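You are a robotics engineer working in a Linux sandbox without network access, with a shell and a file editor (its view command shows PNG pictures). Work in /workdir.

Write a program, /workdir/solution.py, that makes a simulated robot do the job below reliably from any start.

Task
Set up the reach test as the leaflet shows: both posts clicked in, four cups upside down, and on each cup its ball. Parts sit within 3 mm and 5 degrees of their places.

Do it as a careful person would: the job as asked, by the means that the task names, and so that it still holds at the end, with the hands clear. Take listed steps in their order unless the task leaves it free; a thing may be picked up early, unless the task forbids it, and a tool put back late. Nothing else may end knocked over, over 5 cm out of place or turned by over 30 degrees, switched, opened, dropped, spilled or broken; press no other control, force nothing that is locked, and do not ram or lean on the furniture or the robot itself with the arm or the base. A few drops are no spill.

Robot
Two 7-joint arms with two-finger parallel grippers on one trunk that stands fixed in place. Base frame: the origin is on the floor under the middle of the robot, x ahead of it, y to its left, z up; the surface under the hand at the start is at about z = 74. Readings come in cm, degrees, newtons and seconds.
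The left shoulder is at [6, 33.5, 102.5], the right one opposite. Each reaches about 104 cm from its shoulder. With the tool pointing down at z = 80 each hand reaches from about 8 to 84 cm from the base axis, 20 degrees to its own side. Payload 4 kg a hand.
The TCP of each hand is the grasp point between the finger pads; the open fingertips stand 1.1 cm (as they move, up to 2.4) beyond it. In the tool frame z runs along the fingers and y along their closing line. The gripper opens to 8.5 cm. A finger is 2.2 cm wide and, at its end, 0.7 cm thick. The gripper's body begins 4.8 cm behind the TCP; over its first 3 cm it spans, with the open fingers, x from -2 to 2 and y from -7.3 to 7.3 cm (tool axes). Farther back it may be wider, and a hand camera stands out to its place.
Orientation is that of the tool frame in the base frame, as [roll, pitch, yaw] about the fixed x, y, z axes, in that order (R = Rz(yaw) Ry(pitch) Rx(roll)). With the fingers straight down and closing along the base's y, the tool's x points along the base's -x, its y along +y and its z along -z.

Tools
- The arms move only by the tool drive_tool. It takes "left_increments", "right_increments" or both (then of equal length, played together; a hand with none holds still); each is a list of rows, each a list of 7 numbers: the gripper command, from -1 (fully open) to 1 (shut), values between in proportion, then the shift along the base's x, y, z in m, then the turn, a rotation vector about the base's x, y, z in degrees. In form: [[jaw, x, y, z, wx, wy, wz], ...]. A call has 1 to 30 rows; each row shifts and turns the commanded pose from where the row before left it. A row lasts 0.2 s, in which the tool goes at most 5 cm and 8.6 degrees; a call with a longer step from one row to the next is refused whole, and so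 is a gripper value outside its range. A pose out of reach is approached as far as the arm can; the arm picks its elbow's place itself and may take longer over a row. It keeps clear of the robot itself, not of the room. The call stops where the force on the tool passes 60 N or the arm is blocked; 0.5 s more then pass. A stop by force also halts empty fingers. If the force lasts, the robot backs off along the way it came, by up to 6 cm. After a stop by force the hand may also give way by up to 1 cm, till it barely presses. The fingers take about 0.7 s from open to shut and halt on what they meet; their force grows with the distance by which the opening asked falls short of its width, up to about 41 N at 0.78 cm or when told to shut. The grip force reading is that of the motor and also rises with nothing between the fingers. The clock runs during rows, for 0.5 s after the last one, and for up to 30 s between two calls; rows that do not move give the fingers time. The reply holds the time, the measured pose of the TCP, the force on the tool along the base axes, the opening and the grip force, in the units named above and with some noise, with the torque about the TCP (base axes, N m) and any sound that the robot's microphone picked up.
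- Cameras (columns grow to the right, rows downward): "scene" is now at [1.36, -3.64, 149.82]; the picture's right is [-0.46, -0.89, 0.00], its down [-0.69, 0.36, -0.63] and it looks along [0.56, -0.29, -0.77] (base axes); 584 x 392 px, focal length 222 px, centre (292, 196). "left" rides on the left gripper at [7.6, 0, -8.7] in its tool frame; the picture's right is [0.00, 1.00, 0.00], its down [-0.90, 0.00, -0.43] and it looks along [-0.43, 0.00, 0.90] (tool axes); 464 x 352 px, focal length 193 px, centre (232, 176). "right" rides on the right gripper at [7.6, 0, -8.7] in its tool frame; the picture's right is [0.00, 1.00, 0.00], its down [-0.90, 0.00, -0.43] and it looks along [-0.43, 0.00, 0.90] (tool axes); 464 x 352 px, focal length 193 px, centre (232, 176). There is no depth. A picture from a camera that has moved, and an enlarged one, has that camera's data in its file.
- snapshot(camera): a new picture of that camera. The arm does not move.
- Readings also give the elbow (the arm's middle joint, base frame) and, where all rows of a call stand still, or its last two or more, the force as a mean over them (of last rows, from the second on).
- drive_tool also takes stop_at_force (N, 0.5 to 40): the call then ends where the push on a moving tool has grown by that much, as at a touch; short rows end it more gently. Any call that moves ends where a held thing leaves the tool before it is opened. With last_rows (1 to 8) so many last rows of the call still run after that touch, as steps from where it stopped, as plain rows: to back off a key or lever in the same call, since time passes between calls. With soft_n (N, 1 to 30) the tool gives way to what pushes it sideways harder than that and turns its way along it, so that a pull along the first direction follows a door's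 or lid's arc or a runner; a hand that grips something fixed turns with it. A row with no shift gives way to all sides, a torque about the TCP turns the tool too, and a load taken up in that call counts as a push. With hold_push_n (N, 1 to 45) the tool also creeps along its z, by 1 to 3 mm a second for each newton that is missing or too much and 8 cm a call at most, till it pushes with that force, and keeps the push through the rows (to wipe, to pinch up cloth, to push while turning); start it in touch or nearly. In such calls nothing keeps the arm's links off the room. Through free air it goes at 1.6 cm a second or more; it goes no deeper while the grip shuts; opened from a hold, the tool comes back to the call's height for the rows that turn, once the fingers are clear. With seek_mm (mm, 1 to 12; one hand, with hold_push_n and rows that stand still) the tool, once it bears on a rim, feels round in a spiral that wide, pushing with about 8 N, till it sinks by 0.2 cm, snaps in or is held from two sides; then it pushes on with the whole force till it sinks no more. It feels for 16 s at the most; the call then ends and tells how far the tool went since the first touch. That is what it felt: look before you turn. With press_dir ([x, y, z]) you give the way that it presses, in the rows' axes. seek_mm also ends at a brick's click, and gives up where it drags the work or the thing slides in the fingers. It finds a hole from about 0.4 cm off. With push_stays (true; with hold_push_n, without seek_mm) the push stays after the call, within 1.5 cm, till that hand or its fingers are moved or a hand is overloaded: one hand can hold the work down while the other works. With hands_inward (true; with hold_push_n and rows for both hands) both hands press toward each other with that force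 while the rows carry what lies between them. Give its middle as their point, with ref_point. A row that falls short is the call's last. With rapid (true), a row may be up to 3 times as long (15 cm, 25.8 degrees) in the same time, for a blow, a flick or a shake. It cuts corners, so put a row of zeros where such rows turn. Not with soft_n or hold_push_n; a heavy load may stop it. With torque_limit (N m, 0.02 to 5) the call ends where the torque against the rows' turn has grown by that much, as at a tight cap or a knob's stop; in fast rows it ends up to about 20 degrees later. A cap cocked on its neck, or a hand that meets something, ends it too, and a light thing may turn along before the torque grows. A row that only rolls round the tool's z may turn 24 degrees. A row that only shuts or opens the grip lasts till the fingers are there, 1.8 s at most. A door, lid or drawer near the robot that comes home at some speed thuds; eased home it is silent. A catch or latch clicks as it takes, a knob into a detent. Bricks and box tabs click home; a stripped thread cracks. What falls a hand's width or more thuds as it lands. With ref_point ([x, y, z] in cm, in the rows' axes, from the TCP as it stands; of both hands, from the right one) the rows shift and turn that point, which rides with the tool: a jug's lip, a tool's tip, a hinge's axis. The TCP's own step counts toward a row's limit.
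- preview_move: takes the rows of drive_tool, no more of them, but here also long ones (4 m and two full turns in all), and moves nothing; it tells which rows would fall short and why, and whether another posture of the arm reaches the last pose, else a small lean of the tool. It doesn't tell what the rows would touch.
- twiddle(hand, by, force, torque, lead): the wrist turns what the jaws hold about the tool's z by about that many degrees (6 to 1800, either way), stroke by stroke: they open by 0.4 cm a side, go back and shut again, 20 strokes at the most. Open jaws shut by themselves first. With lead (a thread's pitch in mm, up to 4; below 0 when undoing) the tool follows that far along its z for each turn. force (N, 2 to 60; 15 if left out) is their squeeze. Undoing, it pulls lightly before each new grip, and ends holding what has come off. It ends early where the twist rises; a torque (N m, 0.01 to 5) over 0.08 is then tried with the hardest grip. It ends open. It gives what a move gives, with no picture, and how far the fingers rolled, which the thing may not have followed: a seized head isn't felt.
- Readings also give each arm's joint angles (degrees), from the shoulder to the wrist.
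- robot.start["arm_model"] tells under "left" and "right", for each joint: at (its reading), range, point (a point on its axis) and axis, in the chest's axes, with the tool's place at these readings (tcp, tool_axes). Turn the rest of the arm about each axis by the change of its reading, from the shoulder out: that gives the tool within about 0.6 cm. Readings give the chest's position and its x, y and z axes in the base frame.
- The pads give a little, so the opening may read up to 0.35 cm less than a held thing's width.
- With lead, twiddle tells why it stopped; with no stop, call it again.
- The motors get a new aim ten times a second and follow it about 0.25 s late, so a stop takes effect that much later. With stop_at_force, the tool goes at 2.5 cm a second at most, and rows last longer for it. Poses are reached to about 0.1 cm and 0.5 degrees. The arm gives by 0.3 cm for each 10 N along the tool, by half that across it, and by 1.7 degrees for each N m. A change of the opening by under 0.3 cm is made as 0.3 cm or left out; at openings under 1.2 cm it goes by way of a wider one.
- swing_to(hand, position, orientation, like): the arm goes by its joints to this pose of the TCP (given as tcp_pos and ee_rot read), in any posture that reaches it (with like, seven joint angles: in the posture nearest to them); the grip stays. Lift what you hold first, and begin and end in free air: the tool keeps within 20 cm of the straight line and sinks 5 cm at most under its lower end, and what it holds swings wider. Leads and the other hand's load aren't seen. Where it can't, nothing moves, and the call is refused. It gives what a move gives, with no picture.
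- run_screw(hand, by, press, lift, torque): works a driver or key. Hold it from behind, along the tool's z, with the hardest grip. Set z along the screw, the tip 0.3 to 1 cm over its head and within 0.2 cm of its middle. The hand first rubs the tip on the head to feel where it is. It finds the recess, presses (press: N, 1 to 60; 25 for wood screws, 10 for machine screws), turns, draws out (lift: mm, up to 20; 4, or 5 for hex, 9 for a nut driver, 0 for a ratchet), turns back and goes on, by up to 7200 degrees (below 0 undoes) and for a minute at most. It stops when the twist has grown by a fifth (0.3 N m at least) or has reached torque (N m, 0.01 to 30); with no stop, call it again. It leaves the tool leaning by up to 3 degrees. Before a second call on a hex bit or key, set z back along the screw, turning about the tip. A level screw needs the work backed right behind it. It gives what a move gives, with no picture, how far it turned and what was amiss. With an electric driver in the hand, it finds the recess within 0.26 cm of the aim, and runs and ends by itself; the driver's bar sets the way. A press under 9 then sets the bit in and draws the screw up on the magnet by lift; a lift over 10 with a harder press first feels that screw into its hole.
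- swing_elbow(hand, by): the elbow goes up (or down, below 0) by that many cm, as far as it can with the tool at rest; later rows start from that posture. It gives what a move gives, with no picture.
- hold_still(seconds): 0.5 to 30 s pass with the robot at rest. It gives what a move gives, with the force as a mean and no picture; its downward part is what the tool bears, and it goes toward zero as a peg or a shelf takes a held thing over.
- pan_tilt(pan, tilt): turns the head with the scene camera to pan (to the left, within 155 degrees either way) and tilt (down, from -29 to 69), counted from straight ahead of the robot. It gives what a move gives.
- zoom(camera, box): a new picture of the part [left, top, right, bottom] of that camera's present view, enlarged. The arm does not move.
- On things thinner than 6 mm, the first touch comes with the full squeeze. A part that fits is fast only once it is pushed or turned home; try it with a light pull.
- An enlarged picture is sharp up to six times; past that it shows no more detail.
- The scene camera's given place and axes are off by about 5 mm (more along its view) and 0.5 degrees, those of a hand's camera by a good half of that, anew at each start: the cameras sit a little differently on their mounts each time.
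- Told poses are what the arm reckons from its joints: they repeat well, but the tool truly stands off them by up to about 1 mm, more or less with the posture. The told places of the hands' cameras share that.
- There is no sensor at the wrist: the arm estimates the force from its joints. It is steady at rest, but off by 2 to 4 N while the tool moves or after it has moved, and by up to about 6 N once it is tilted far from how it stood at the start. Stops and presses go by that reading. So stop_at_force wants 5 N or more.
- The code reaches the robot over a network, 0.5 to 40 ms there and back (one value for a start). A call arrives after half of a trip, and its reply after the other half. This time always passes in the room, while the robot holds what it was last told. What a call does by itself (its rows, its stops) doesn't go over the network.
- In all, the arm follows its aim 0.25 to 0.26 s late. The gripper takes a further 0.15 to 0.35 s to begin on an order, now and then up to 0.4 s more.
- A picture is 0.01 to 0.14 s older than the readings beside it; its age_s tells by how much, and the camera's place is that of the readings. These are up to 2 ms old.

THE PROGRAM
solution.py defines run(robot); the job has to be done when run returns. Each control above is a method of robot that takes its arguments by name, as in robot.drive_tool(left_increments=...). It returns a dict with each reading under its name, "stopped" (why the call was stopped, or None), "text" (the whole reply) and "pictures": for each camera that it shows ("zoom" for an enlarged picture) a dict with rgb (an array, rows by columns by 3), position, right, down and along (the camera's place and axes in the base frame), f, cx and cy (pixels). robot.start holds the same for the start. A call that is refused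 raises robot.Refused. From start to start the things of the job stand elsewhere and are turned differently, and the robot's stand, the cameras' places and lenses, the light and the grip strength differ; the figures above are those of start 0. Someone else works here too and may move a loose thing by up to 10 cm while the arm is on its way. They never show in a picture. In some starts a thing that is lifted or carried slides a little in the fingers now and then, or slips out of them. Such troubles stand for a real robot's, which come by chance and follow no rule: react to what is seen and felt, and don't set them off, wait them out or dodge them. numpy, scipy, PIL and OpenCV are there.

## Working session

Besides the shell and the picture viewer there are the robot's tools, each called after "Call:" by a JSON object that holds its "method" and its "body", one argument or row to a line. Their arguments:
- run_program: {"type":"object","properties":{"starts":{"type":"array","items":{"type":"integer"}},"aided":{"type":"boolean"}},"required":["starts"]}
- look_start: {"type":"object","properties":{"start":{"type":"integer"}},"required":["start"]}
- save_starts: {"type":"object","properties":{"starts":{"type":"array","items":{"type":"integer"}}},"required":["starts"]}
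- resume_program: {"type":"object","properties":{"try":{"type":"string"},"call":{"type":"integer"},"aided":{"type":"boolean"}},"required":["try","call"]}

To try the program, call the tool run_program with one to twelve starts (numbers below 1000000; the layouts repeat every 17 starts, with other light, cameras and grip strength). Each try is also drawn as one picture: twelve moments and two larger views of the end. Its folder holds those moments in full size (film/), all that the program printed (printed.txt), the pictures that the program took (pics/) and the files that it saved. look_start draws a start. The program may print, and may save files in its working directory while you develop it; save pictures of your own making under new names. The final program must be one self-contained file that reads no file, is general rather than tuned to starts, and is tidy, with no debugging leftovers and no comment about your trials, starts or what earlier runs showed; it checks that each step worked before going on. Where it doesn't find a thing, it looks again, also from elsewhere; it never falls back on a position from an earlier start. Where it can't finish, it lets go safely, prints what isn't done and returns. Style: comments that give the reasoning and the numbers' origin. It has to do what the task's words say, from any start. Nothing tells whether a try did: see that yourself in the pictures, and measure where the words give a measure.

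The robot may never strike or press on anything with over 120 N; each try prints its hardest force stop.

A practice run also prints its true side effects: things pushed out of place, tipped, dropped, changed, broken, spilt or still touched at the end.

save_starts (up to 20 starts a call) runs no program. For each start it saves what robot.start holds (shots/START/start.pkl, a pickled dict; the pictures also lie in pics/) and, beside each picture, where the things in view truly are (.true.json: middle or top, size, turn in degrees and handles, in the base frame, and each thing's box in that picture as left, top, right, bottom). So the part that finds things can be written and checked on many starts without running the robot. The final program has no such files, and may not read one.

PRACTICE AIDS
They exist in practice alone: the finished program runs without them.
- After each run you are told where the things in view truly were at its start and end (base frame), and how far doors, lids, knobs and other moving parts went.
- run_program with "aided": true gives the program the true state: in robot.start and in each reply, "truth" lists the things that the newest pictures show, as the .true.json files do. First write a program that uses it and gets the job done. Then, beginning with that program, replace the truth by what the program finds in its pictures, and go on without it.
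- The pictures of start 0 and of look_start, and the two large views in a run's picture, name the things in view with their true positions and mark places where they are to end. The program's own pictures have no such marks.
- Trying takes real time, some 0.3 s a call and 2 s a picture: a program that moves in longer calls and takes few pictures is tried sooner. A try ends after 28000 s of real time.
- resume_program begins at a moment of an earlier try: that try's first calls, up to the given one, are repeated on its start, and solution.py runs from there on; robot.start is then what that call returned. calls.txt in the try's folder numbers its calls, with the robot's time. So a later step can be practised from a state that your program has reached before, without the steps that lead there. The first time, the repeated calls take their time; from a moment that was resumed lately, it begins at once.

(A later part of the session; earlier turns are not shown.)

```bash
cd /workdir && cat src/20_view.py src/30_room.py
```

```text
# ---------------------------------------------------------------- pictures

# Hue (degrees), saturation and value ranges, once a camera's gains make the table top WOOD.
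WOOD = np.array([180, 155, 119]) / 255
COLOURS = {
    "blue": [((190, 235), (0.27, 1), (0.08, 9))],
    "red": [((-8, 14), (0.3, 1), (0.15, 9))],
    "pink": [((-40, -8), (0.25, 1), (0.2, 9))],
    "purple": [((250, 312), (0.25, 1), (0.1, 9))],
    "yellow": [((37, 65), (0.6, 1), (0.2, 9))],
    "white": [((36, 110), (0, 0.23), (0.45, 9))],
    "black": [((-45, 315), (0, 0.5), (0, 0.24)), ((10, 60), (0.25, 1), (0, 0.33))],     # it mirrors the wood
    "grey": [((-45, 315), (0, 0.13), (0.28, 0.66))],
    "wood": [((22, 44), (0.21, 0.56), (0.27, 9))],
}


def alike(colour):
    """The colours that a part's rim may show: in the light from the wood, pink turns red."""
    return ("pink", "red") if colour in ("pink", "red") else (colour,)


def sample(image, uv):
    """Bilinear samples of an image at pixel positions (... x 2); NaN outside it."""
    flat = uv.reshape(-1, 2).astype(np.float32)
    padded = np.resize(flat, (-(-len(flat) // 1024) or 1, 1024, 2))     # remap wants a small grid
    out = cv2.remap(image, padded, None, cv2.INTER_LINEAR, borderValue=(np.nan,) * 3)
    return out.reshape((-1,) + image.shape[2:])[:len(flat)].reshape(uv.shape[:-1] + image.shape[2:])


class View:
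    """One picture with its camera: `told` as the robot gives it, `pose` with the mount's error."""

    def __init__(self, picture, gain=1.0, mount=np.eye(4)):
        axes = np.stack([picture["right"], picture["down"], picture["along"]], 1)
        self.told = pose(picture["position"], Rotation.from_matrix(axes).as_matrix())
        self.pose = self.told @ mount
        self.f, self.centre = picture["f"], np.array([picture["cx"], picture["cy"]]) - 0.5
        self.rgb = cv2.GaussianBlur(np.float32(picture["rgb"] * (gain / 255)), (0, 0), 0.8)
        self.size = np.array(self.rgb.shape[1::-1])
        self.hidden = np.zeros(self.rgb.shape[:2], np.uint8)    # where something is in the way
        self._hsv = cv2.cvtColor(self.rgb, cv2.COLOR_RGB2HSV)
        self._hsv[..., 0] = wrap(self._hsv[..., 0] - 135) + 135
        self._masks = {}

    def mask(self, colour):
        if colour not in self._masks:
            self._masks[colour] = np.float32(np.any([cv2.inRange(self._hsv, *np.array(bounds, float).T)
                                                     for bounds in COLOURS[colour]], 0))
        return self._masks[colour]

    def pixels(self, in_camera):
        return self.centre + self.f * in_camera[..., :2] / np.maximum(in_camera[..., 2:], 0.5)

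    def project(self, points):
        return self.pixels((np.asarray(points, float) - self.pose[:3, 3]) @ self.pose[:3, :3])

    def on_level(self, uv, z):
        """Where the pixels' rays meet the level z."""
        uv = np.asarray(uv, float)
        ray = np.concatenate([(uv - self.centre) / self.f, np.ones_like(uv[..., :1])], -1)
        ray = ray @ self.pose[:3, :3].T
        return self.pose[:3, 3] + ray * (z - self.pose[2, 3]) / np.minimum(ray[..., 2:], -1e-3)

    def silhouette(self, solids, place, grow=0.0):
        """Mask of the pixels that convex solids at this place cover, grown by `grow` cm."""
        out = np.zeros(self.hidden.shape, np.uint8)
        for solid in solids:
            local = apply(np.linalg.inv(self.pose) @ place, solid)
            local = local[local[:, 2] > 0.5]
            if len(local) > 2:
                hull = cv2.convexHull(np.int32(np.round(self.pixels(local))))
                cv2.fillConvexPoly(out, hull, 1)
                if grow:
                    width = min(int(2 * grow * self.f / local[:, 2].mean()) + 1, 200)
                    cv2.polylines(out, [hull], True, 1, width)
        return out

    def hide_spheres(self, centres, radii):
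        local = (centres - self.pose[:3, 3]) @ self.pose[:3, :3]
        across = unit(np.cross(local, UP + 1e-3))
        frames = np.stack([across, np.cross(unit(local), across), unit(local)], 1)
        for rim in local[:, None] + radii[:, None, None] * lathe([(1.05, 0)], sides=16) @ frames:
            if rim[:, 2].min() > 1:
                cv2.fillConvexPoly(self.hidden, np.int32(self.pixels(rim)), 1)

    def outline(self, solids, in_camera, spacing=4.0):
        """Points (model frame) along the silhouette of convex solids, and their outward normals."""
        hulls = []
        for solid in solids:
            uv = np.float32(self.pixels(apply(in_camera, solid)))
            order = cv2.convexHull(uv, returnPoints=False)[:, 0]
            corners, step = uv[order], np.roll(uv[order], -1, 0) - uv[order]
            hulls.append((solid[order], corners, step, unit(step[:, ::-1] * [1, -1])))
        points, normals = [], []
        for k, (vertices, corners, step, outward) in enumerate(hulls):
            run = np.r_[0, np.cumsum(np.linalg.norm(step, axis=1))]
            at = np.interp(np.linspace(0, run[-1], int(np.clip(run[-1] / spacing, 12, 300)), False)
                           + 1e-3, run, np.arange(len(run)))
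            side = np.minimum(at.astype(int), len(corners) - 1)
            part = (at - side)[:, None]
            uv = corners[side] + part * step[side]
            keep = np.ones(len(uv), bool)
            for _, other, _, out in hulls[:k] + hulls[k + 1:]:
                keep &= (uv @ out.T - np.sum(other * out, 1)).max(1) > 0.3
            points.append((vertices[side] * (1 - part) + np.roll(vertices, -1, 0)[side] * part)[keep])
            normals.append(outward[side][keep])
        return np.concatenate(points), np.concatenate(normals)

    def edges(self, colour, uv, normals, reach, scale):
        """How far along each normal the colour ends (pixels, NaN if not within reach), and
        whether the place can be seen at all. `scale` is in pixels to a cm."""
        t = np.arange(-reach - 4.0, reach + 5)
        shown = np.where(self.hidden, np.float32(np.nan), np.max([self.mask(c) for c in alike(colour)], 0))
        inside = sample(shown, uv[:, None] + t[:, None] * normals[:, None])
        drop = np.nan_to_num(ndimage.correlate1d(inside, [1, 1, 1, 1, 0, -1, -1, -1, -1])[:, 4:-4]) / 4
        best = np.argmax(drop - 0.3 * np.abs(t[4:-4]) / reach, 1)
        rows = np.arange(len(uv))
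        # Sheen and shade move the mask's border by up to 1 mm; the edge is the steepest step near it.
        blur = 1.5 + 0.06 * scale
        around = np.arange(-np.ceil(2 * blur) - 1, np.ceil(2 * blur) + 1.1, 0.5)
        near = t[4:-4][best][:, None] + around
        rgb = sample(self.rgb, uv[:, None] + near[..., None] * normals[:, None])
        step = np.nan_to_num(np.linalg.norm(rgb[:, 4:] - rgb[:, :-4], axis=-1))
        peak = np.argmax((step * np.exp(-(around[2:-2] / blur) ** 2 / 2))[:, 2:-2], 1) + 2
        weight = np.maximum(step - 0.6 * step[rows, peak][:, None], 0) + 1e-9
        weight *= np.abs(np.arange(step.shape[1]) - peak[:, None]) <= 4
        offset = np.sum(weight * near[:, 2:-2], 1) / weight.sum(1)
        return np.where(drop[rows, best] > 0.6, offset, np.nan), np.isfinite(inside[:, reach:reach + 9]).all(1)

    def rim(self, uv, normals, reach):
        """As edges(), but blind to colour: the whole outline is shifted and grown till it meets the
        most sharp steps."""
        t = np.arange(-reach - 8.0, reach + 9)
        spots = uv[:, None] + t[:, None] * normals[:, None]
        hidden = ~(sample(np.float32(self.hidden), spots) == 0)
        rgb = np.log(np.nan_to_num(sample(self.rgb, spots)) + 0.05)
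        step = np.linalg.norm(ndimage.gaussian_filter(rgb, (0.7, 0.7, 0), order=(0, 1, 0)), axis=-1)
        # Against the steps around it, grain and soft shadows count about 1, a rim 2 to 4.
        sharp = step / (ndimage.uniform_filter1d(step, 17) + 0.002)
        sharp[ndimage.maximum_filter1d(hidden, 5)] = 0
        side, rows = np.linspace(-reach, reach, min(2 * reach + 1, 41)), np.arange(len(uv))
        moves = np.array([m for m in product(side, side, side[np.abs(side) <= reach / 4]) if np.hypot(*m[:2]) <= reach])
        at = np.clip(np.rint(moves @ np.c_[normals, np.ones(len(uv))].T), -reach, reach).astype(int) + reach + 8
        near = at[np.minimum(sharp, 2.5)[rows, at].sum(1).argmax()][:, None] + np.arange(-3, 4)
        peak = near[rows, sharp[rows[:, None], near].argmax(1)]
        before, top, after = (step[rows, peak + k] for k in (-1, 0, 1))
        offset = t[peak] + np.clip((after - before) / np.maximum(4 * top - 2 * before - 2 * after, 1e-9), -1, 1)
        return np.where(sharp[rows, peak] > 1.6, offset, np.nan), ~hidden[:, reach + 4:reach + 13].any(1)


def fit(views, solids, colour, in_camera, spread, reach, start=0.0):
    """Fit a model's silhouette to the edges of its colour, in one or several views.

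    in_camera(x, view) gives the model's pose in that camera for parameters x, which are expected
    within `spread` of zero. Edges are first sought `reach` cm around, then ever nearer.
    Returns x, the share of the visible outline that lies on an edge, and the share that is visible.
    """
    spread = np.asarray(spread, float)
    x, support = np.zeros(len(spread)) + start, 0.0
    # The white ball takes on the hue and shade of all around it, so it has no colour to go by.
    # Sheen hides the colour at the rims of cups and balls; only the blue parts are matt.
    rounds = [(cm, colour != "white") for cm in (reach, *np.geomspace(reach, 0.1, 5))]
    if colour not in ("blue", "white"):
        rounds += [(0.15, False), (0.1, False)]
    for cm, by_colour in rounds:
        matches, visible, total = [], 0, 0
        for view in views:
            place = in_camera(x, view)
            points, normals = view.outline(solids, place)
            local = apply(place, points)
            uv, scale = view.pixels(local), view.f / max(np.median(local[:, 2]), 1)
            window = int(np.clip(cm * scale, 3, 90))
            offset, seen = (view.edges(colour, uv, normals, window + 2, scale) if by_colour
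                            else view.rim(uv, normals, window))
            visible, total = visible + seen.sum(), total + len(seen)
            ok = np.isfinite(offset)
            matches.append((view, points[ok], normals[ok], np.sum(uv * normals, 1)[ok] + offset[ok],
                            np.full(ok.sum(), window / 4), np.full(ok.sum(), max(1.2, 0.09 * scale))))

        def misses(x):
            return np.concatenate([np.sum(v.pixels(apply(in_camera(x, v), p)) * n, 1) - at
                                   for v, p, n, at, _, _ in matches])

        noise = np.concatenate([m[4] for m in matches])
        for _ in range(3):
            miss = misses(x)
            slope = np.stack([(misses(x + d) - miss) * 1e3 for d in np.diag(spread) / 1e3], 1)
            # Cauchy weights; neighbouring points err alike, so 4 of them count as one.
            weight = 1 / (noise ** 2 + miss ** 2) / 4
            x = x - spread * np.linalg.solve(slope.T * weight @ slope + np.eye(len(x)),
                                             slope.T @ (weight * miss) + x / spread)
        if cm < 0.11:
            on_edge = np.abs(misses(x)) < np.concatenate([m[5] for m in matches])
            support = max(support, min(on_edge.sum() / max(visible, 1), 1.0))
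            if support < 0.3:
                break       # it isn't there, and chance edges mustn't make it seem so
    return x, support, visible / max(total, 1)


def nudge(x):
    """Pose from three shifts (cm) and three turns (degrees)."""
    return pose(x[:3], turn(x[3:6]))


def table_gain(picture, level):
    """Gains that turn this camera's view of the table top into WOOD."""
    view = View(picture)
    ahead = [[x, y, level] for x in range(30, 76) for y in range(-40, 31)]
    rgb = sample(view.rgb, view.project(ahead))
    r, g, b = rgb.T
    return WOOD / np.median(rgb[(r > 1.15 * b) & (g > 0.7 * r) & (g > 1.08 * b) & (r > 0.15)], 0)


# ---------------------------------------------------------------- the room

CELL = 0.25
GRID = np.stack(np.meshgrid(np.arange(10, 120, CELL), np.arange(-80, 70, CELL), indexing="ij"), -1)


def from_above(views, image_of, z):
    """A mask of each view redrawn on GRID at height z; later views fill in what earlier ones miss."""
    points = np.dstack([GRID, np.full(GRID.shape[:2], z)])
    out = np.full(GRID.shape[:2], np.nan)
    for view in views:
        out = np.where(np.isnan(out), sample(np.float32(image_of(view)), view.project(points)), out)
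    return out > 0.5


def at_cells(grid, xy):
    return sample(np.float32(grid), (xy[..., ::-1] - GRID[0, 0, ::-1]) / CELL)


def opened(mask, kernel):
    return cv2.morphologyEx(np.uint8(mask), cv2.MORPH_OPEN, np.uint8(kernel)) > 0


def patches(mask, area):
    """The connected patches of a GRID mask that are larger than `area` cm2."""
    count, labels, stats, _ = cv2.connectedComponentsWithStats(np.uint8(mask))
    return [labels == k for k in range(1, count) if stats[k, cv2.CC_STAT_AREA] * CELL ** 2 > area]


def filled(mask):
    return cv2.fillConvexPoly(np.zeros(mask.shape, np.uint8),
                              cv2.convexHull(cv2.findNonZero(np.uint8(mask))), 1) > 0


class Prism:
    """An obstacle with a footprint on GRID, a height and a lean away from the robot."""

    def __init__(self, footprint, level, height, lean=0.0):
        self.level, self.height, self.slope = level, height, np.tan(np.radians(lean))
        spacing = (CELL * np.cos(np.radians(lean)), CELL)
        self.across = np.float32(ndimage.distance_transform_edt(~footprint, spacing)
                                 if footprint.any() else np.full(footprint.shape, 99))

    def distance(self, points):
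        height = points[..., 2] - self.level
        across = at_cells(self.across, points[..., :2] - height[..., None] * [self.slope, 0])
        return box_distance(np.nan_to_num(across, nan=99), height - self.height)


class Room:
    """The table, the walls beside and behind it and what stands on it, from the head's pictures."""

    def __init__(self, views, level, plate=None):
        self.level, self.plate = level, plate
        wood = opened(from_above(views, lambda view: view.mask("wood"), level), np.ones((3, 3)))
        self.wood = np.any(patches(wood, 40), 0)
        self.table = filled(self.wood)
        # A wall rises from the table's right edge and one from its far edge: each edge is the
        # tangent, facing about that way, that passes nearest to the table's middle.
        spots = GRID[self.table][::7]
        self.walls = []
        for heading in (-90, 0):
            normals = about(2, heading + np.arange(-15, 15.1, 0.5))[:, :2, 0]
            extent = (spots @ normals.T).max(0)
            k = np.argmin(extent - normals @ spots.mean(0))
            self.walls.append((normals[k], extent[k]))
        # What hides the wood for 30 x 10 cm, in the table's far half, is a leaflet on its stand:
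        # 27 cm high, it leans back by about 30 degrees.
        covered = self._unexplained(views) & (GRID[..., 0] > spots[:, 0].mean())
        covered &= GRID @ self.walls[0][0] < self.walls[0][1]
        bars = [cv2.fillConvexPoly(np.zeros((91, 131), np.uint8),
                                   np.int32(cv2.boxPoints(((65, 45), (120, 40), heading))), 1)
                for heading in range(-24, 25, 4)]
        self.leaflets = np.any([opened(covered, bar) for bar in bars], 0)
        self.prisms = [Prism(self.leaflets, level, 28, lean=30)]

    def _unexplained(self, views):
        return ~self.wood & ~from_above(views, lambda view: view.hidden, self.level)

    def add_clutter(self, views):
        """Map all else that the views show on the table, outside their hidden areas."""
        free = self.table & ~self.leaflets
        # The grey ball holder is 1 cm high; the other kit's loose parts stay under 5 cm.
        grey = from_above(views, lambda view: view.mask("grey") * (view.hidden == 0), self.level + 1)
        flat = np.zeros_like(free)
        for patch in patches(opened(grey & free, np.ones((4, 4))), 15):
            flat |= filled(patch)
        other = free & self._unexplained(views) & ~ndimage.binary_dilation(flat, iterations=7)
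        self.prisms[1:] = [Prism(flat, self.level, 1.1), Prism(opened(other, np.ones((5, 5))), self.level, 5)]

    def plate_distance(self, points):
        local = (points - self.plate[:3, 3]) @ self.plate[:3, :3]
        x, y, z = np.moveaxis(local, -1, 0)
        return np.min([box_distance(abs(x) - PLATE_HALF[0], abs(y) - PLATE_HALF[1], z)]
                      + [box_distance(np.hypot(x - u, y - v) - 2.05, z - (1.25 if (u, v) in SOCKETS else 0.7))
                         for u, v in SOCKETS + BOSSES], 0)

    def distance(self, points):
        """From points to all but the table top and the kit's parts."""
        return np.min([extent - points[..., :2] @ normal for normal, extent in self.walls]
                      + [prism.distance(points) for prism in self.prisms]
                      + ([] if self.plate is None else [self.plate_distance(points)]), 0)

    def floor(self, point):
        """The level that a loose part at this point rests on."""
        on_plate = (np.abs(apply(np.linalg.inv(self.plate), [point])[0, :2]) < PLATE_HALF).all()
        return self.level + PLATE_THICK * on_plate

    def open_table(self, points):
        """Whether a loose part can be there; what seems to lie behind a leaflet's foot is print."""
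        return at_cells(self.table & ~self.leaflets, points[..., :2]) > 0.5
```

```bash
cd /workdir && cat src/35_find.py src/40_robot.py
```

```text
# ---------------------------------------------------------------- finding things

def fit_resting(views, solids, colour, place, reach):
    """Refine the pose of a resting thing: it may have slid and turned, but hardly risen or tipped."""
    def moved(x):
        return pose(place[:3, 3] + x[:3], turn(x[3:]) @ place[:3, :3])

    x, support, visible = fit(views, solids, colour, lambda x, view: np.linalg.inv(view.pose) @ moved(x),
                              [reach, reach, 0.2 * reach, 2 * reach, 2 * reach, 15], reach)
    return moved(x), support, visible


def find_plate(view, level):
    """The plate, by its four blue seats on grey. Its ruler faces the worker."""
    top = level + PLATE_THICK
    blue = np.float32(from_above([view], lambda v: v.mask("blue"), top + 0.6))
    grey = np.float32(from_above([view], lambda v: v.mask("grey"), top))
    offsets = np.stack(np.mgrid[-56:57, -56:57], -1) * CELL
    best = (0, None)
    for heading in range(-45, 46, 3):
        local = offsets @ about(2, heading)[:2, :2]
        gap = np.linalg.norm(local[:, :, None] - (SOCKETS + BOSSES), axis=-1).min(-1)
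        seats, slab = gap < 1.7, (gap > 2.6) & (np.abs(local) < PLATE_HALF).all(-1)
        score = cv2.filter2D(blue, -1, seats / seats.sum()) * cv2.filter2D(grey, -1, slab / slab.sum())
        cell = np.unravel_index(score.argmax(), score.shape)
        if score[cell] > best[0]:
            best = (score[cell], pose([*GRID[cell], top], about(2, heading)))
    if best[0] < 0.25:
        return None
    place, support, _ = fit_resting([view], PLATE_BLUE, "blue", best[1], 0.6)
    heading = np.degrees(np.arctan2(place[1, 0], place[0, 0]))
    return pose(view.on_level(view.project(place[:3, 3]), top), about(2, heading)) if support > 0.5 else None


def find_part(view, part, room):
    """The best match for a loose part in any of its ways to rest: (quality from 0 to 1, pose)."""
    shape, seen = part.shape, view.hidden == 0
    mask = view.mask(part.colour)
    votes = (2 * mask - 1) * seen
    pixels = np.dstack(np.indices(mask.shape)[::-1])
    possible = seen & room.open_table(view.on_level(pixels, room.level + 2))
    _, _, stats, middles = cv2.connectedComponentsWithStats(np.uint8(mask * possible))
    matches = []
    for (left, top, width, height, area), middle in zip(stats[1:], middles[1:]):
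        spot = view.on_level(middle, room.level + 2)
        scale = view.f / np.linalg.norm(spot - view.pose[:3, 3])
        if area < 3 * scale ** 2:
            continue
        for tilt in shape.rests:
            lying = 0 < tilt < 180
            for heading in range(0, 360, 15) if lying else (0, 30, 60) if shape.kind == "post" else (0,):
                place = shape.resting(spot, room.floor(spot), heading, tilt)
                # Slide its silhouette over the patch: its colour inside, other colours in a ring around.
                inside = view.silhouette(shape.solids, place)
                ring = view.silhouette(shape.solids, place, 0.5) - inside
                if not (inside.any() and ring.any()):
                    continue
                x, y, w, h = cv2.boundingRect(ring)
                template = np.float32(inside[y:y + h, x:x + w] / inside.sum()
                                      - ring[y:y + h, x:x + w] / ring.sum()) / 2
                origin = view.project(place[:3, 3]) - [x, y]
                window = cv2.warpAffine(votes, np.float32([[1, 0, int(origin[0]) - left],
                                                           [0, 1, int(origin[1]) - top]]), (width + w, height + h))
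                _, score, _, at = cv2.minMaxLoc(cv2.matchTemplate(window, template, cv2.TM_CCORR))
                place[:3, 3] = view.on_level(np.add(at, [left, top]) + origin % 1, place[2, 3])
                matches.append((score, place))
    results = [(0.0, None)]
    for score, place in sorted(matches, key=lambda match: -match[0])[:5]:
        place, support, visible = fit_resting([view], shape.solids, part.colour, place, 0.6)
        if score + support > 1 and visible > 0.35 and room.open_table(place[:3, 3]):
            results.append(((score + support) / 2, place))
    return max(results, key=lambda result: result[0])


# ---------------------------------------------------------------- the robot

class Trouble(Exception):
    """A step didn't work; the message tells what was seen or felt."""


class Refusal(Trouble):
    """The robot refused a call; nothing has moved."""


class Link:
    """The robot's controls, and its newest readings."""

    def __init__(self, robot):
        self.robot, self.readings = robot, dict(robot.start)
        self.clicks = 0

    def call(self, control, **arguments):
        try:
            reply = getattr(self.robot, control)(**arguments)
        except self.robot.Refused as refusal:
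            raise Refusal(f"{control} was refused: {refusal}") from refusal
        self.readings.update(reply)
        self.clicks += bool(re.search(r"heard:.*(snap|click)", reply.get("text", "")))
        return reply


class Camera:
    """A camera with its colour gains and, once calibrated, the error of its mount."""

    def __init__(self, link, name, carrier=lambda: np.eye(4)):
        self.link, self.name, self.carrier = link, name, carrier
        picture = link.readings["pictures"][name]
        self.gain, self.mount = table_gain(picture, TABLE_LEVEL), np.eye(4)
        self._remember(picture)

    def _remember(self, picture):
        self.whole = View(picture)
        self.offset = np.linalg.inv(self.carrier()) @ self.whole.told

    def snapshot(self):
        picture = self.link.call("snapshot", camera=self.name)["pictures"][self.name]
        self._remember(picture)
        return View(picture, self.gain, self.mount)

    def zoom(self, points, margin):
        """An enlarged picture of these points and `margin` cm around them."""
        local = apply(np.linalg.inv(self.carrier() @ self.offset @ self.mount), points)
        size, border = self.whole.size, margin * self.whole.f / max(np.median(local[:, 2]), 1)
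        uv = self.whole.pixels(local)
        low, high = np.clip([uv.min(0) - border, uv.max(0) + border], 0, size)
        box = size * np.clip(((high - low) / size).max(), 1 / 6, 1)
        corner = np.clip((low + high - box) / 2, 0, size - box)
        reply = self.link.call("zoom", camera=self.name, box=np.r_[corner, corner + box].tolist())
        return View(reply["pictures"]["zoom"], self.gain, self.mount)


class Hand:
    def __init__(self, link, side):
        self.link, self.side = link, side
        self.outward = 1 if side == "left" else -1
        self.arm = Arm(link.readings["arm_model"][side], np.array(link.readings["chest position"]))
        self.camera = Camera(link, side, lambda: self.tool)
        self.asked = FULL_OPEN
        self.part = None        # what it holds
        self.in_hand = None     # that part's pose in the tool frame

    def read(self, name):
        return np.array(self.link.readings[f"{self.side}_{name}"], float)

    @property
    def tool(self):
        return pose(self.read("tcp_pos"), Rotation.from_euler("xyz", self.read("ee_rot"), True).as_matrix())

    @property
    def joints(self):
        return self.read("joint angles")

    @property
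    def opening(self):
        return float(self.read("grip_width"))

    def grips(self, part):
        return max(self.asked + 0.08, part.shape.width - 0.8) < self.opening < part.shape.width + 0.5

    def bulk(self):
        """Spheres (tool frame) that cover the hand and what it holds."""
        spheres = hand_spheres(self.opening)
        if self.part is None:
            return spheres
        load = self.part.shape.spheres()
        return np.r_[spheres, np.c_[apply(self.in_hand, load[:, :3]), load[:, 3]]]

    def drive(self, rows=1, shift=(0, 0, 0), spin=(0, 0, 0), **options):
        """Equal rows that add up to this shift (cm) and turn (degrees)."""
        row = [1 - 2 * self.asked / FULL_OPEN, *np.divide(shift, 100 * rows), *np.divide(spin, rows)]
        return self.link.call("drive_tool", **{self.side + "_increments": [list(map(float, row))] * rows},
                              **options)

    def line(self, target, step=2.0, **options):
        """Move straight to a pose, `step` cm a row; returns why it stopped short, if it did."""
        tool = self.tool
        shift, spin = target[:3, 3] - tool[:3, 3], turn_between(tool[:3, :3], target[:3, :3])
        rows = int(np.clip(np.ceil(max(np.linalg.norm(shift) / step, np.linalg.norm(spin) / 5)), 1, 30))
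        return self.drive(rows, shift, spin, **options)["stopped"]

    def move(self, target, step=2.0, **options):
        """A straight move that is meant to touch nothing. After a push the commanded pose lags
        behind the measured one, so the rest of the way may need a second go."""
        for _ in range(3):
            stopped = self.line(target, step, **options)
            short = np.linalg.norm(self.tool[:3, 3] - target[:3, 3])
            if stopped or short < 0.12:
                break
        if stopped or short > 0.4:
            raise Trouble(f"the {self.side} hand ended {short:.1f} cm short ({stopped or 'not stopped'})")

    def height(self, over):
        return self.tool[2, 3] - over[2, 3]

    def swing(self, target, joints):
        stopped = self.link.call(
            "swing_to", hand=self.side, position=target[:3, 3].tolist(), like=joints.tolist(),
            orientation=Rotation.from_matrix(target[:3, :3]).as_euler("xyz", True).tolist())["stopped"]
        if stopped:
            raise Trouble(f"the {self.side} arm's swing was stopped: {stopped}")

    def grip(self, width):
        self.asked = float(np.clip(width, 0, FULL_OPEN))
        self.drive()
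```

```bash
cd /workdir && cat src/50_plan.py
```

```text
# ---------------------------------------------------------------- planning

HOVER = 6.0                             # the hand looks from this far above its work, then goes straight down
PLAY = 1.6                              # the fingers open this much wider than the part
SWIVELS = np.arange(-60, 61, 15)
LEANS = np.arange(-150, 151, 15)


def grasps(shape):
    """Tool poses (ROLLS x LEANS) in a part's frame. All close across its axis, 1 cm behind the
    fingertips; a positive lean lowers the camera's side, so that it sees under the part."""
    return pose(np.zeros(3), slants(ROLLS, LEANS) @ POINT_DOWN) @ pose((1.0 - fingertip(shape.width)) * UP)


def lean_of(tools):
    return np.degrees(np.arctan2(-tools[..., 2, 0], -tools[..., 2, 2]))


class Planner:
    """Chooses postures and ways that keep an arm clear of the room, the parts and the other arm."""

    def __init__(self, hands, parts):
        self.hands, self.parts, self.room = hands, parts, None

    def distance(self, points, without):
        """From points (n x 3) to the room and to all parts but those named; right up to about 8 cm."""
        distance = self.room.distance(points)
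        for part in self.parts:
            if part.pose is not None and part not in without:
                near = np.abs(points - part.pose[:3, 3]).max(1) < 16
                distance[near] = np.minimum(distance[near], part.shape.distance(part.pose, points[near]))
        return distance

    def gaps(self, hand, centres, radii, without=None):
        """Least gap between an arm's spheres (... x n x 3) and all but the table top."""
        other = self.hands[self.hands[0] is hand]
        robot = np.r_[np.column_stack(arm_spheres(other.arm, other.joints)),
                      np.c_[apply(other.tool, [[0, 0, -3], [2, 0, -12], [0, 0, -21]]), [8, 9.5, 5]],
                      [[0, 0, z, 14] for z in range(80, 151, 10)]]                  # trunk and head
        points = centres.reshape(-1, 3)
        distance = np.minimum(self.distance(points, (without, hand.part)),
                              (cdist(points, robot[:, :3]) - robot[:, 3]).min(1))
        return (distance.reshape(centres.shape[:-1]) - radii).min(-1)

    def rate(self, hand, tools, width, without=None, rise=HOVER):
        """The cost (inf where it can't be done) and the best elbow swivel for coming down by `rise`
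        to each tool pose, and working the fingers there round something this wide."""
        q = hand.arm.inverse(np.stack([tools, shifted(tools, rise * UP)])[:, :, None], SWIVELS)
        slack = hand.arm.slack(q).min(0)
        lean = lean_of(tools)
        # Coming straight down needs a level closing line; a joint near its end throws the elbow about.
        usable = ((slack > 10) & (np.abs(q[1] - q[0]).max(-1) < 30)
                  & ((np.abs(tools[:, 2, 1]) < 0.2) & (lean > -50) & (lean < 70))[:, None])
        cost = np.full(usable.shape, np.inf)
        some = usable.any(1)
        if some.any():
            bulk = np.unique(np.r_[hand_spheres(width), hand_spheres(width + PLAY)], axis=0)
            centres = apply(tools[some], bulk[:, :3])
            hand_gap = np.min([self.gaps(hand, centres + up * UP, bulk[:, 3], without)
                               for up in np.linspace(0, rise, 4)], 0)
            hand_gap[(centres[..., 2] - bulk[:, 3]).min(1) < self.room.level + 0.25] = 0
            arm_gap = self.gaps(hand, *arm_spheres(hand.arm, np.nan_to_num(q[:, some]))).min(0)
            with np.errstate(divide="ignore"):
                cost[some] = ((2 / np.maximum(hand_gap - 0.1, 0) + ((lean[some] - 30) / 35) ** 2)[:, None]
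                              + 4 / np.maximum(arm_gap - 0.7, 0) + 8 / np.maximum(slack[some] - 10, 0)
                              + (SWIVELS / 60) ** 2)
        cost[~usable] = np.inf
        return cost.min(1), SWIVELS[cost.argmin(1)]

    def best_placing(self, hand, part, in_hand, goals):
        """(cost, goal, swivel) for the easiest of the goal poses, with the part held like this."""
        tools = goals @ np.linalg.inv(in_hand)
        cost, swivel = self.rate(hand, tools, part.shape.width, part)
        cost += angle(goals[:, :3, 2], UP) / 20 * (part.shape is not BALL)   # upright, if it can be
        k = cost.argmin()
        return cost[k], goals[k], swivel[k]

    def best_picking(self, part, goals, seated):
        """(cost, hand, tool pose, swivel) for the easiest grasp that gets the part to one of the goals."""
        best = (np.inf, None, None, None)
        tools = part.pose @ grasps(part.shape)
        for hand in self.hands:
            cost, swivel = (a.reshape(tools.shape[:2]) for a in
                            self.rate(hand, tools.reshape(-1, 4, 4), part.shape.width, part))
            if seated and part.shape.kind == "post":
                cost[:, LEANS < 25] = np.inf        # the disc would hide the peg from the camera
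            for k in sorted(zip(cost.argmin(0), range(len(LEANS))), key=cost.__getitem__):
                if cost[k] < best[0]:
                    total = cost[k] + self.best_placing(hand, part, held_as(part, tools[k]), goals)[0]
                    best = min(best, (total, hand, tools[k], swivel[k]), key=lambda option: option[0])
        return best

    def free_places(self, part):
        """Poses on bare table where the part is easy to take again: upright, or its top toward the robot."""
        shape, level = part.shape, self.room.level
        spots = np.array([[x, y, level + 1] for x in range(32, 60, 2) for y in range(-32, 31, 2)])
        space = np.where(self.room.open_table(spots), self.distance(spots, [part]), 0)
        cost = np.maximum(8 - space, 0) + np.linalg.norm(spots[:, :2] - [44, -5], axis=1) / 10
        poses = []
        for _ in range(4):
            spot = spots[cost.argmin()]
            cost[np.linalg.norm(spots - spot, axis=1) < 9] = np.inf
            if shape is not TALL_POST:      # on its 2 cm peg that would tip too easily
                poses += list(shape.resting(spot, level) @ shape.twins)
            for tilt, heading, roll in product(shape.rests[1:2], range(120, 241, 30), (0, 90, 180, 270)):
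                lying = shape.resting(spot, level, heading, tilt, roll)
                poses.append(shifted(lying, (shape.foot - 3) * lying[:3, 2] * [1, 1, 0]))
        poses, spheres = np.array(poses), shape.spheres()
        gap = self.distance(apply(poses, spheres[:, :3]).reshape(-1, 3), [part]).reshape(len(poses), -1)
        poses = poses[(gap - spheres[:, 3]).min(1) > 2]
        if not len(poses):
            raise Trouble("no free place on the table")
        return poses

    def way(self, hand, target, swivel):
        """Joint postures to pass on the way to the target, the last being the target's own."""
        arm, bulk = hand.arm, hand.bulk()
        start, end = hand.joints, arm.inverse(target, swivel)
        if arm.slack(end) < 0:
            raise Trouble("out of reach")

        def gaps_at(q):
            centres = apply(arm.forward(q)[2], bulk[:, :3])
            # The arm model is good to 1 cm, and the links' spheres are 1 cm larger than the links.
            return np.min([self.gaps(hand, centres, bulk[:, 3]),
                           (centres[..., 2] - bulk[:, 3]).min(-1) - self.room.level,
                           self.gaps(hand, *arm_spheres(arm, q)) + 1], 0)

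        def raised(tool, turned, heights):
            return [[q] for q in (arm.inverse(shifted(tool, h * UP), turned) for h in heights) if arm.slack(q) > 0]

        outs = [[]] + raised(hand.tool, arm.swivel(start), (5, 12))
        ins = [[]] + raised(target, swivel, (5, 12))
        middle = (([start] + outs[-1])[-1] + ([end] + ins[-1])[-1]) / 2
        detours = [q for q in middle + np.random.default_rng(0).normal(0, 16, (60, 7)) if arm.slack(q) > 0]
        routes = [a + b for a in outs for b in ins] + [outs[-1] + [q] + ins[-1] for q in detours]
        needed = min(1.5, gaps_at(np.array([start, end])).min() - 0.3)
        best = (np.inf, None)
        for route in routes:
            stops = [start, *route, end]
            q = np.concatenate([np.linspace(a, b, int(np.abs(b - a).max() / 2) + 2)
                                for a, b in zip(stops, stops[1:])])
            gaps = gaps_at(q)
            crowding = np.sum(np.maximum(3.5 - gaps, 0) ** 2)
            if gaps.min() > needed:
                best = min(best, (crowding + len(q) / 10, stops), key=lambda option: option[0])
                if crowding < 3:
                    break
        if best[1] is None:
            raise Trouble("no clear way")
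        return [q for a, b in zip(best[1], best[1][1:]) for q in legs(arm, a, b)]

    def go(self, hand, target, swivel):
        stops = self.way(hand, target, swivel)
        while stops:
            try:
                hand.swing(hand.arm.forward(stops[0])[2] if stops[1:] else target, stops[0])
                stops.pop(0)
            except Refusal:
                if np.abs(stops[0] - hand.joints).max() < 15:
                    raise
                stops.insert(0, (hand.joints + stops[0]) / 2)


def legs(arm, start, end):
    """Halve a swing till each piece is well within swing_to's bounds (20 cm aside, 5 cm down) and
    leaves no doubt about which way round the tool turns."""
    track = arm.forward(np.linspace(start, end, 21))[2][:, :3, 3]
    aside = np.linalg.norm(track - np.linspace(track[0], track[-1], 21), axis=1).max()
    if aside < 12 and track[:, 2].min() > track[[0, -1], 2].min() - 3 and np.abs(end - start).max() < 100:
        return [end]
    return legs(arm, start, (start + end) / 2) + legs(arm, (start + end) / 2, end)


def held_as(part, tool):
    """The part's pose in the tool frame. A ball has no axis, so it is given the tool's."""
    in_hand = np.linalg.inv(tool) @ part.pose
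    return pose(in_hand[:3, 3], POINT_DOWN) if part.shape is BALL else in_hand
```

```bash
cd /workdir && cat src/60_job.py
```

```text
# ---------------------------------------------------------------- the job

class Job:
    def __init__(self, robot):
        self.link = Link(robot)
        self.hands = [Hand(self.link, side) for side in ("left", "right")]
        self.head = Camera(self.link, "scene")
        self.parts = leaflet_steps()
        self.planner = Planner(self.hands, self.parts)
        self.level, self.plate, self.wide, self.calibrated = TABLE_LEVEL, None, None, False

    # ------------------------------------------------------------ looking

    def screen(self, view, part=None, plate=False):
        """Mark in a view what hides this part (or the plate), or can't be told from it by colour."""
        view.hidden[:] = 0
        for hand in self.hands:
            spheres = hand_spheres(hand.opening)
            view.hide_spheres(apply(hand.tool, spheres[:, :3]), spheres[:, 3])
            view.hide_spheres(*arm_spheres(hand.arm, hand.joints))
        if part is None and not plate:
            return view
        if part is not None and part.colour == "blue":
            view.hidden |= view.silhouette(PLATE_BLUE, self.plate, 0.1)
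        depth = np.inf if plate or part.pose is None else np.linalg.norm(part.pose[:3, 3] - view.pose[:3, 3])
        for other in self.parts:
            if other is not part and other.pose is not None and (
                    np.linalg.norm(other.pose[:3, 3] - view.pose[:3, 3]) < depth
                    or other.colour in alike(part.colour)):
                view.hidden |= view.silhouette(other.shape.solids, other.pose, 0.15)
        return view

    def locate(self, view, part, reach, headings=(0,)):
        """Refit a part near where it was last seen: (pose, support, visible)."""
        self.screen(view, part)
        return max((fit_resting([view], part.shape.solids, part.colour,
                                part.pose @ pose(np.zeros(3), about(2, heading)), reach) for heading in headings),
                   key=lambda result: result[1])

    def search(self, view):
        """Check the loose parts against a view, and seek those that aren't where they were."""
        for part in self.parts:
            if not part.placed and part.pose is not None:
                place, support, visible = self.locate(view, part, 0.5)
                if visible > 0.4 and (support < 0.65 or np.linalg.norm((place - part.pose)[:3, 3]) > 0.4):
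                    part.pose = None
        missing = [part for part in self.parts if part.pose is None]
        while missing:
            # Of parts that share a colour, the clearest match goes first and is then masked out.
            (quality, place), part = max(((find_part(self.screen(view, part), part, self.planner.room), part)
                                          for part in missing if part.colour == missing[0].colour),
                                         key=lambda result: result[0][0])
            part.pose = place
            missing.remove(part)

    def seek(self, part):
        """Look for a lost part all over the table: from the head, then from close by with the hands."""
        spots = [np.array([x, y, self.level]) for y in (-10, -36, 16, 42) for x in (70, 40)]
        for by_hand, spot in product((False, True), spots):
            if by_hand:
                hand = self.hands[int(spot[1] < 0)]
                try:
                    self.park(self.hands[self.hands[0] is hand])
                    self.look_at(hand, spot, 35, 0, 15)
                except Trouble:
                    continue
            view = hand.camera.snapshot() if by_hand else self.head.zoom([spot], 18)
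            part.pose = find_part(self.screen(view, part), part, self.planner.room)[1]
            if part.pose is not None:
                return
        raise Trouble("it is nowhere to be seen")

    def survey(self):
        """With both arms aside, map the room and the parts anew from the head."""
        for hand in self.hands:
            self.park(hand)
        self.wide = self.wide or self.head.snapshot()
        if not self.calibrated:
            self.plate = find_plate(self.wide, self.level)
            if self.plate is None:
                raise Trouble("the plate isn't in sight")
        view = self.head.zoom(apply(self.plate, [[30, 30, 0], [30, -38, 0], [-26, 28, 0], [-26, -38, 0]]), 2)
        views = [self.screen(view), self.screen(self.wide)]
        room = self.planner.room = Room(views, self.level, self.plate)
        self.check_placed()
        self.search(view)
        for view in views:
            self.screen(view).hidden |= view.silhouette([PLATE_SLAB, *PLATE_BLUE], self.plate, 0.7)
            for part in self.parts:
                if part.pose is not None:
                    view.hidden |= view.silhouette([part.shape.hull], part.pose, 0.7)
        room.add_clutter(views)

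    def check_placed(self):
        """See that the top of each stack is in its place; what bears it must then be right too."""
        placed = [part for part in self.parts if part.placed]
        if not placed:
            return
        view = self.head.zoom(np.concatenate([apply(part.pose, part.shape.hull) for part in placed]), 2)
        for part in reversed(placed):
            if not any(other.placed and other.seat is part for other in placed):
                place, support, visible = self.locate(view, part, 0.4)
                # This view is good to 0.07 cm. Aim well inside the task's 3 mm, but not for ever.
                tolerance = 0.3 if part.shape.kind == "post" else min(0.19 + 0.04 * part.redone, 0.3)
                if visible > 0.25:
                    part.pose = place if support > 0.5 else None
                    if part.pose is None or not self.in_place(part, place, tolerance):
                        print(f"The {part.name} isn't seen in its place.")
                        part.placed, part.redone = False, part.redone + 1

    def in_place(self, part, place, tolerance, tilt=4):
        goal = part.goal(self.plate)
        return (np.linalg.norm(place[:3, 3] - goal[:3, 3]) < tolerance
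                and (part.shape is BALL or angle(place[:3, 2], UP) < tilt))

    # ------------------------------------------------------------ getting ready

    def park(self, hand):
        """Ahead of its shoulder, above the leaflet's height and out of the head's view of the table."""
        target = pose([52, 34 * hand.outward, self.level + 40], about(2, 60 * hand.outward) @ POINT_DOWN)
        if np.linalg.norm(hand.tool[:3, 3] - target[:3, 3]) > 1:
            self.planner.go(hand, target, 0)

    def look_at(self, hand, point, distance, roll, lean):
        """Bring the hand's camera to face a point from this distance, about so rolled and leant."""
        turns = (slants(ROLLS, LEANS) @ POINT_DOWN).reshape(-1, 3, 3)
        # 8 degrees off the tool's z is the middle of the view that the fingers leave free.
        tools = pose(point - turns @ (CAMERA[:3, 3] + distance * about(1, -8)[:, 2]), turns)
        cost, swivel = self.planner.rate(hand, tools, FULL_OPEN - PLAY, rise=0)
        cost += (wrap(np.repeat(ROLLS, len(LEANS)) - roll) / 25) ** 2 + ((lean_of(tools) - lean) / 10) ** 2
        if not np.isfinite(cost.min()):
            raise Trouble("no posture to look from")
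        self.planner.go(hand, tools[cost.argmin()], swivel[cost.argmin()])

    def calibrate(self):
        """Fit the plate's place and the three cameras' mounts to views of its four seats.

        Seen with the tool rolled and leant in different ways, a mount's error moves the seats about
        while the plate's own place doesn't.
        """
        seats, views = np.concatenate(PLATE_BLUE), {}
        for k, hand in enumerate(self.hands):
            for roll, lean in ((60, 0), (150, 0), (75, 40), (0, 40)):
                self.look_at(hand, self.plate[:3, 3], 27, roll * hand.outward, lean)
                views[self.screen(hand.camera.zoom(apply(self.plate, seats), 4), plate=True)] = k
            self.park(hand)
        found = [place for place in (find_plate(view, self.level) for view in list(views)[::3])
                 if place is not None]
        if not found:
            raise Trouble("the hands' cameras don't show the plate")
        rough = pose(np.median(found, 0)[:3, 3], found[0][:3, :3])

        def plate(x):
            return pose(rough[:3, 3] + x[:3], about(2, x[3]) @ rough[:3, :3])

        def mount(x, k):
            return nudge(x[4 + 6 * k:10 + 6 * k])

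        error = np.array([0.5, 0.5, 0.8, 0.5, 0.5, 0.5])    # as told for the head; a good half for a hand
        x, support, _ = fit(list(views), PLATE_BLUE, "blue",
                            lambda x, view: np.linalg.inv(view.told @ mount(x, views[view])) @ plate(x),
                            np.r_[1, 1, 0.3, 2, 0.6 * error, 0.6 * error], 1.2)
        view = self.screen(self.head.zoom(apply(self.plate, seats), 4), plate=True)
        offset = np.r_[(plate(x) - self.plate)[:3, 3] @ view.told[:3, :3], 0, 0, 0]
        y, head_support, _ = fit([view], PLATE_BLUE, "blue",
                                 lambda y, view: np.linalg.inv(view.told @ nudge(y)) @ plate(x), error, 1.0, offset)
        if min(support, head_support) < 0.6:
            raise Trouble("the views of the plate don't agree")
        for k, hand in enumerate(self.hands):
            hand.camera.mount = mount(x, k)
        self.head.mount, self.plate, self.wide, self.calibrated = nudge(y), plate(x), None, True
        self.level = self.plate[2, 3] - PLATE_THICK
        for part in self.parts:
            part.pose = None

    # ------------------------------------------------------------ picking up

    def goals(self, part):
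        return part.goal(self.plate) @ part.shape.twins

    def approach(self, part):
        """Hover over the part with a grasp that suits its seat or, if none does, a free place.
        Returns the hand, the grasp and whether it suits the seat."""
        for _ in range(4):
            cost, hand, tool, swivel = self.planner.best_picking(part, self.goals(part), True)
            direct = cost < 15      # easy ones cost about 5; gaps of 2 or 3 mm bring it to 15
            if not direct:
                other = self.planner.best_picking(part, self.planner.free_places(part), False)
                direct = cost <= other[0] + 5
                if not direct:
                    cost, hand, tool, swivel = other
            if hand is None:
                raise Trouble("there is no room to grasp it")
            self.park(self.hands[self.hands[0] is hand])
            hand.grip(part.shape.width + PLAY)
            self.planner.go(hand, shifted(tool, HOVER * UP), swivel)
            before = part.pose
            upright = abs(before[2, 2]) > 0.9
            # From the head, a standing post's disc hides how its peg is turned.
            headings = (0, 30, -30) if upright and part.shape.kind == "post" else (0,)
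            view = hand.camera.zoom(apply(before, part.shape.hull), 2)
            part.pose, support, visible = self.locate(view, part, 0.8, headings)
            if support < 0.55 or visible < 0.3:
                part.pose = None
                part.pose = find_part(self.screen(hand.camera.snapshot(), part), part, self.planner.room)[1]
                if part.pose is None:
                    raise Trouble("it is no longer where it was")
            elif np.linalg.norm((part.pose - before)[:3, 3]) < 0.7:
                spin = np.eye(3) if upright else part.pose[:3, :3] @ before[:3, :3].T
                return hand, pose(part.pose[:3, 3] + spin @ (tool - before)[:3, 3], spin @ tool[:3, :3]), direct
        raise Trouble("it isn't seen in one place twice")

    def pick(self, hand, part, tool):
        hand.move(shifted(tool, HOVER * UP))
        hand.move(tool, stop_at_force=8)
        place, support, _ = self.locate(hand.camera.zoom(apply(part.pose, part.shape.hull), 1.5), part, 0.5)
        if support < 0.5 or np.linalg.norm(place[:3, 3] - part.pose[:3, 3]) > 0.5:
            raise Trouble("it isn't between the fingers")
        hand.grip(part.shape.width - part.shape.squeeze)
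        if not hand.grips(part):
            raise Trouble(f"the fingers closed to {hand.opening:.1f} cm")
        hand.part, hand.in_hand = part, held_as(part, hand.tool)
        hand.move(shifted(hand.tool, HOVER * UP))

    # ------------------------------------------------------------ putting down

    def measure_held(self, hand, view):
        """Update the held part's pose in the hand: it may have slid or pivoted between the pads."""
        part, tool, before = hand.part, hand.tool, hand.in_hand
        part.pose = tool @ before
        self.screen(view, part)

        def held(x):
            return pose(before[:3, 3] + x[:3], turn(x[3:6]) @ before[:3, :3])

        def in_camera(x, view):
            return np.linalg.inv(view.pose) @ tool @ np.diag([1, 1 - part.shape.give * (1 + x[6]), 1, 1]) @ held(x)

        for reach in (0.4, 1.2):
            x, support, visible = fit([view], part.shape.solids, part.colour, in_camera,
                                      np.r_[np.array([1, 0.25, 1, 10, 15, 10]) * reach, 0.5], reach)
            if support > 0.7 and visible > 0.2:
                hand.in_hand = pose(held(x)[:3, 3], POINT_DOWN) if part.shape is BALL else held(x)
                part.pose = tool @ hand.in_hand
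                return
        raise Trouble("it isn't seen in the hand")

    def seat_offset(self, view, part):
        """How far to aim off: what is left of the arm's and camera's errors shows in the seat's place."""
        if isinstance(part.seat, Part):
            solids, colour, place = part.seat.shape.solids, part.seat.colour, part.seat.pose
            self.screen(view, part.seat)
        else:
            solids, colour, place = [PLATE_BLUE[(SOCKETS + BOSSES).index(part.seat)]], "blue", self.plate
            self.screen(view, plate=True)
        x, support, visible = fit([view], solids, colour,
                                  lambda x, view: np.linalg.inv(view.pose) @ shifted(place, x), [0.1, 0.1, 0.1], 0.3)
        if support < 0.5 and visible > 0.3:
            raise Trouble("its seat isn't as it should be")
        if isinstance(part.seat, Part):     # go halfway to where the head saw the bearing part stand
            x[:2] += (place - part.seat.goal(self.plate))[:2, 3] / 2
        return x

    def carry(self, hand, goals):
        """Bring the held part over the easiest of the goal poses, and return that one."""
        cost, goal, swivel = self.planner.best_placing(hand, hand.part, hand.in_hand, goals)
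        if not np.isfinite(cost):
            raise Trouble("no room for the hand to put it there")
        self.planner.go(hand, shifted(goal @ np.linalg.inv(hand.in_hand), HOVER * UP), swivel)
        return goal

    def aligned(self, hand, goal):
        """The tool pose that puts the held part at the goal; a round part isn't turned about its axis."""
        now = hand.tool @ hand.in_hand
        if hand.part.shape is CUP:
            spin = turn_between(goal[:3, :3], now[:3, :3]) @ goal[:3, 2]
            goal = goal @ pose(np.zeros(3), about(2, spin))
        return goal @ np.linalg.inv(hand.in_hand)

    def release(self, hand):
        part, hand.part = hand.part, None
        part.pose = hand.tool @ hand.in_hand
        hand.grip(part.shape.width + PLAY)
        hand.move(shifted(hand.tool, HOVER * UP))

    def set_down(self, hand, look=True):
        part = hand.part
        goal = self.carry(hand, self.planner.free_places(part))
        if look:
            self.measure_held(hand, hand.camera.zoom(apply(hand.tool @ hand.in_hand, part.shape.hull), 1.5))
        tool = self.aligned(hand, goal)
        hand.move(shifted(tool, HOVER * UP))
        hand.line(tool, stop_at_force=6)
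        self.release(hand)

    def put_on_seat(self, hand):
        part = hand.part
        goal = self.carry(hand, self.goals(part))
        height = 3.0 + SOCKET_DEPTH * (part.shape.kind == "post")
        hand.move(shifted(self.aligned(hand, goal), height * UP))
        for _ in range(5):
            points = np.r_[apply(hand.tool @ hand.in_hand, part.shape.hull),
                           apply(shifted(goal, -part.shape.foot * UP), lathe([(2.7, 0), (2.7, -2)]) @ goal[:3, :3])]
            view = hand.camera.zoom(points, 1)
            self.measure_held(hand, view)
            seat = shifted(goal, self.seat_offset(view, part))
            tool = self.aligned(hand, seat)
            above, before = shifted(tool, height * UP), hand.tool
            hand.move(above)
            if (np.linalg.norm(above[:3, 3] - before[:3, 3]) > 0.4
                    or np.linalg.norm(turn_between(before[:3, :3], above[:3, :3])) > 4):
                continue
            if part.shape.kind == "post":
                seated = self.click_in(hand, tool)
            else:
                hand.line(tool, 1.0, stop_at_force=6)
                self.measure_held(hand, hand.camera.zoom(apply(tool @ hand.in_hand, part.shape.hull), 1))
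                # Caught on the seat's top it would be 0.7 cm too high, or tilted by 9 degrees.
                seated = self.in_place(part, shifted(part.pose, goal[:3, 3] - seat[:3, 3]), 0.3, 6)
            if seated:
                self.release(hand)
                part.placed, part.pose = True, goal
                return
            hand.move(shifted(hand.tool, height * UP))
        raise Trouble("it doesn't settle on its seat")

    def click_in(self, hand, home):
        """Slide the peg into its socket and press it home; tells whether it clicked and holds."""
        clicks, down = self.link.clicks, [0, 0, -1]
        hand.move(shifted(home, (SOCKET_DEPTH + 0.4) * UP), 1.0)
        hand.line(shifted(home, 0.2 * UP), 0.2, stop_at_force=8)
        if hand.height(home) > SOCKET_DEPTH / 2:        # it stands on the rim
            hand.drive(20, hold_push_n=20, seek_mm=3, press_dir=down)
        for force in (20, 28, 36):
            if self.link.clicks == clicks and hand.height(home) < SOCKET_DEPTH / 2:
                hand.drive(10, hold_push_n=force, press_dir=down)
        if self.link.clicks == clicks:
            return False
        # Ease off, then pull lightly: a post that is home takes about 20 N to come out.
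        pressed = hand.tool
        for _ in range(2):
            hand.line(shifted(pressed, 1.2 * UP), 0.1, stop_at_force=6)
        return hand.height(pressed) < 0.3

    # ------------------------------------------------------------ the whole

    def transfer(self, part):
        if part.pose is None:
            self.seek(part)
        hand, tool, direct = self.approach(part)
        if part.shape.kind != "post" and self.in_place(part, part.pose, 0.12):
            part.placed = True
            return
        self.pick(hand, part, tool)
        if direct:
            self.put_on_seat(hand)
        else:
            self.set_down(hand)

    def let_go(self):
        """After a trouble: put down what is still held, open the fingers and come up from the table."""
        for hand in self.hands:
            try:
                if hand.part is not None and hand.grips(hand.part):
                    hand.move(shifted(hand.tool, 3 * UP))
                    self.set_down(hand, look=False)
            except Trouble as trouble:
                print(f"Putting the {hand.part.name if hand.part else 'part'} aside: {trouble}.")
                if hand.part is not None and hand.grips(hand.part):
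                    hand.line(shifted(hand.tool, (self.level + 2 - hand.tool[2, 3]) * UP), stop_at_force=6)
            if hand.part is not None:
                hand.part.pose, hand.part = None, None
            if hand.tool[2, 3] < self.level + 20:
                hand.grip(hand.opening + PLAY)
                hand.line(shifted(hand.tool, HOVER * UP), stop_at_force=15)

    def prepare(self, attempt):
        """Face the table, a little differently at each attempt, then find the plate and calibrate."""
        self.link.call("pan_tilt", pan=-12 + (0, 12, -12)[attempt % 3], tilt=52)
        self.wide = None
        self.planner.room = Room([self.screen(self.head.snapshot())], self.level)
        self.survey()
        self.calibrate()

    def run(self):
        """Always take the first part that isn't in its place, so that anything undone is done again."""
        tries = dict.fromkeys([None, *self.parts], 0)
        while max(tries.values()) < 8:
            part = None
            try:
                if not self.calibrated:
                    self.prepare(tries[None])
                self.survey()
                part = next((part for part in self.parts if not part.placed), None)
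                if part is None:
                    print("The reach test is set up.")
                    return
                self.transfer(part)
            except Trouble as trouble:
                print(f"{part.name.capitalize() if part else 'Looking round'}: {trouble}.")
                self.let_go()
            tries[part] += 1
        print("Not done:", ", ".join(part.name for part in self.parts if not part.placed) or "the last check")


def run(robot):
    Job(robot).run()
```

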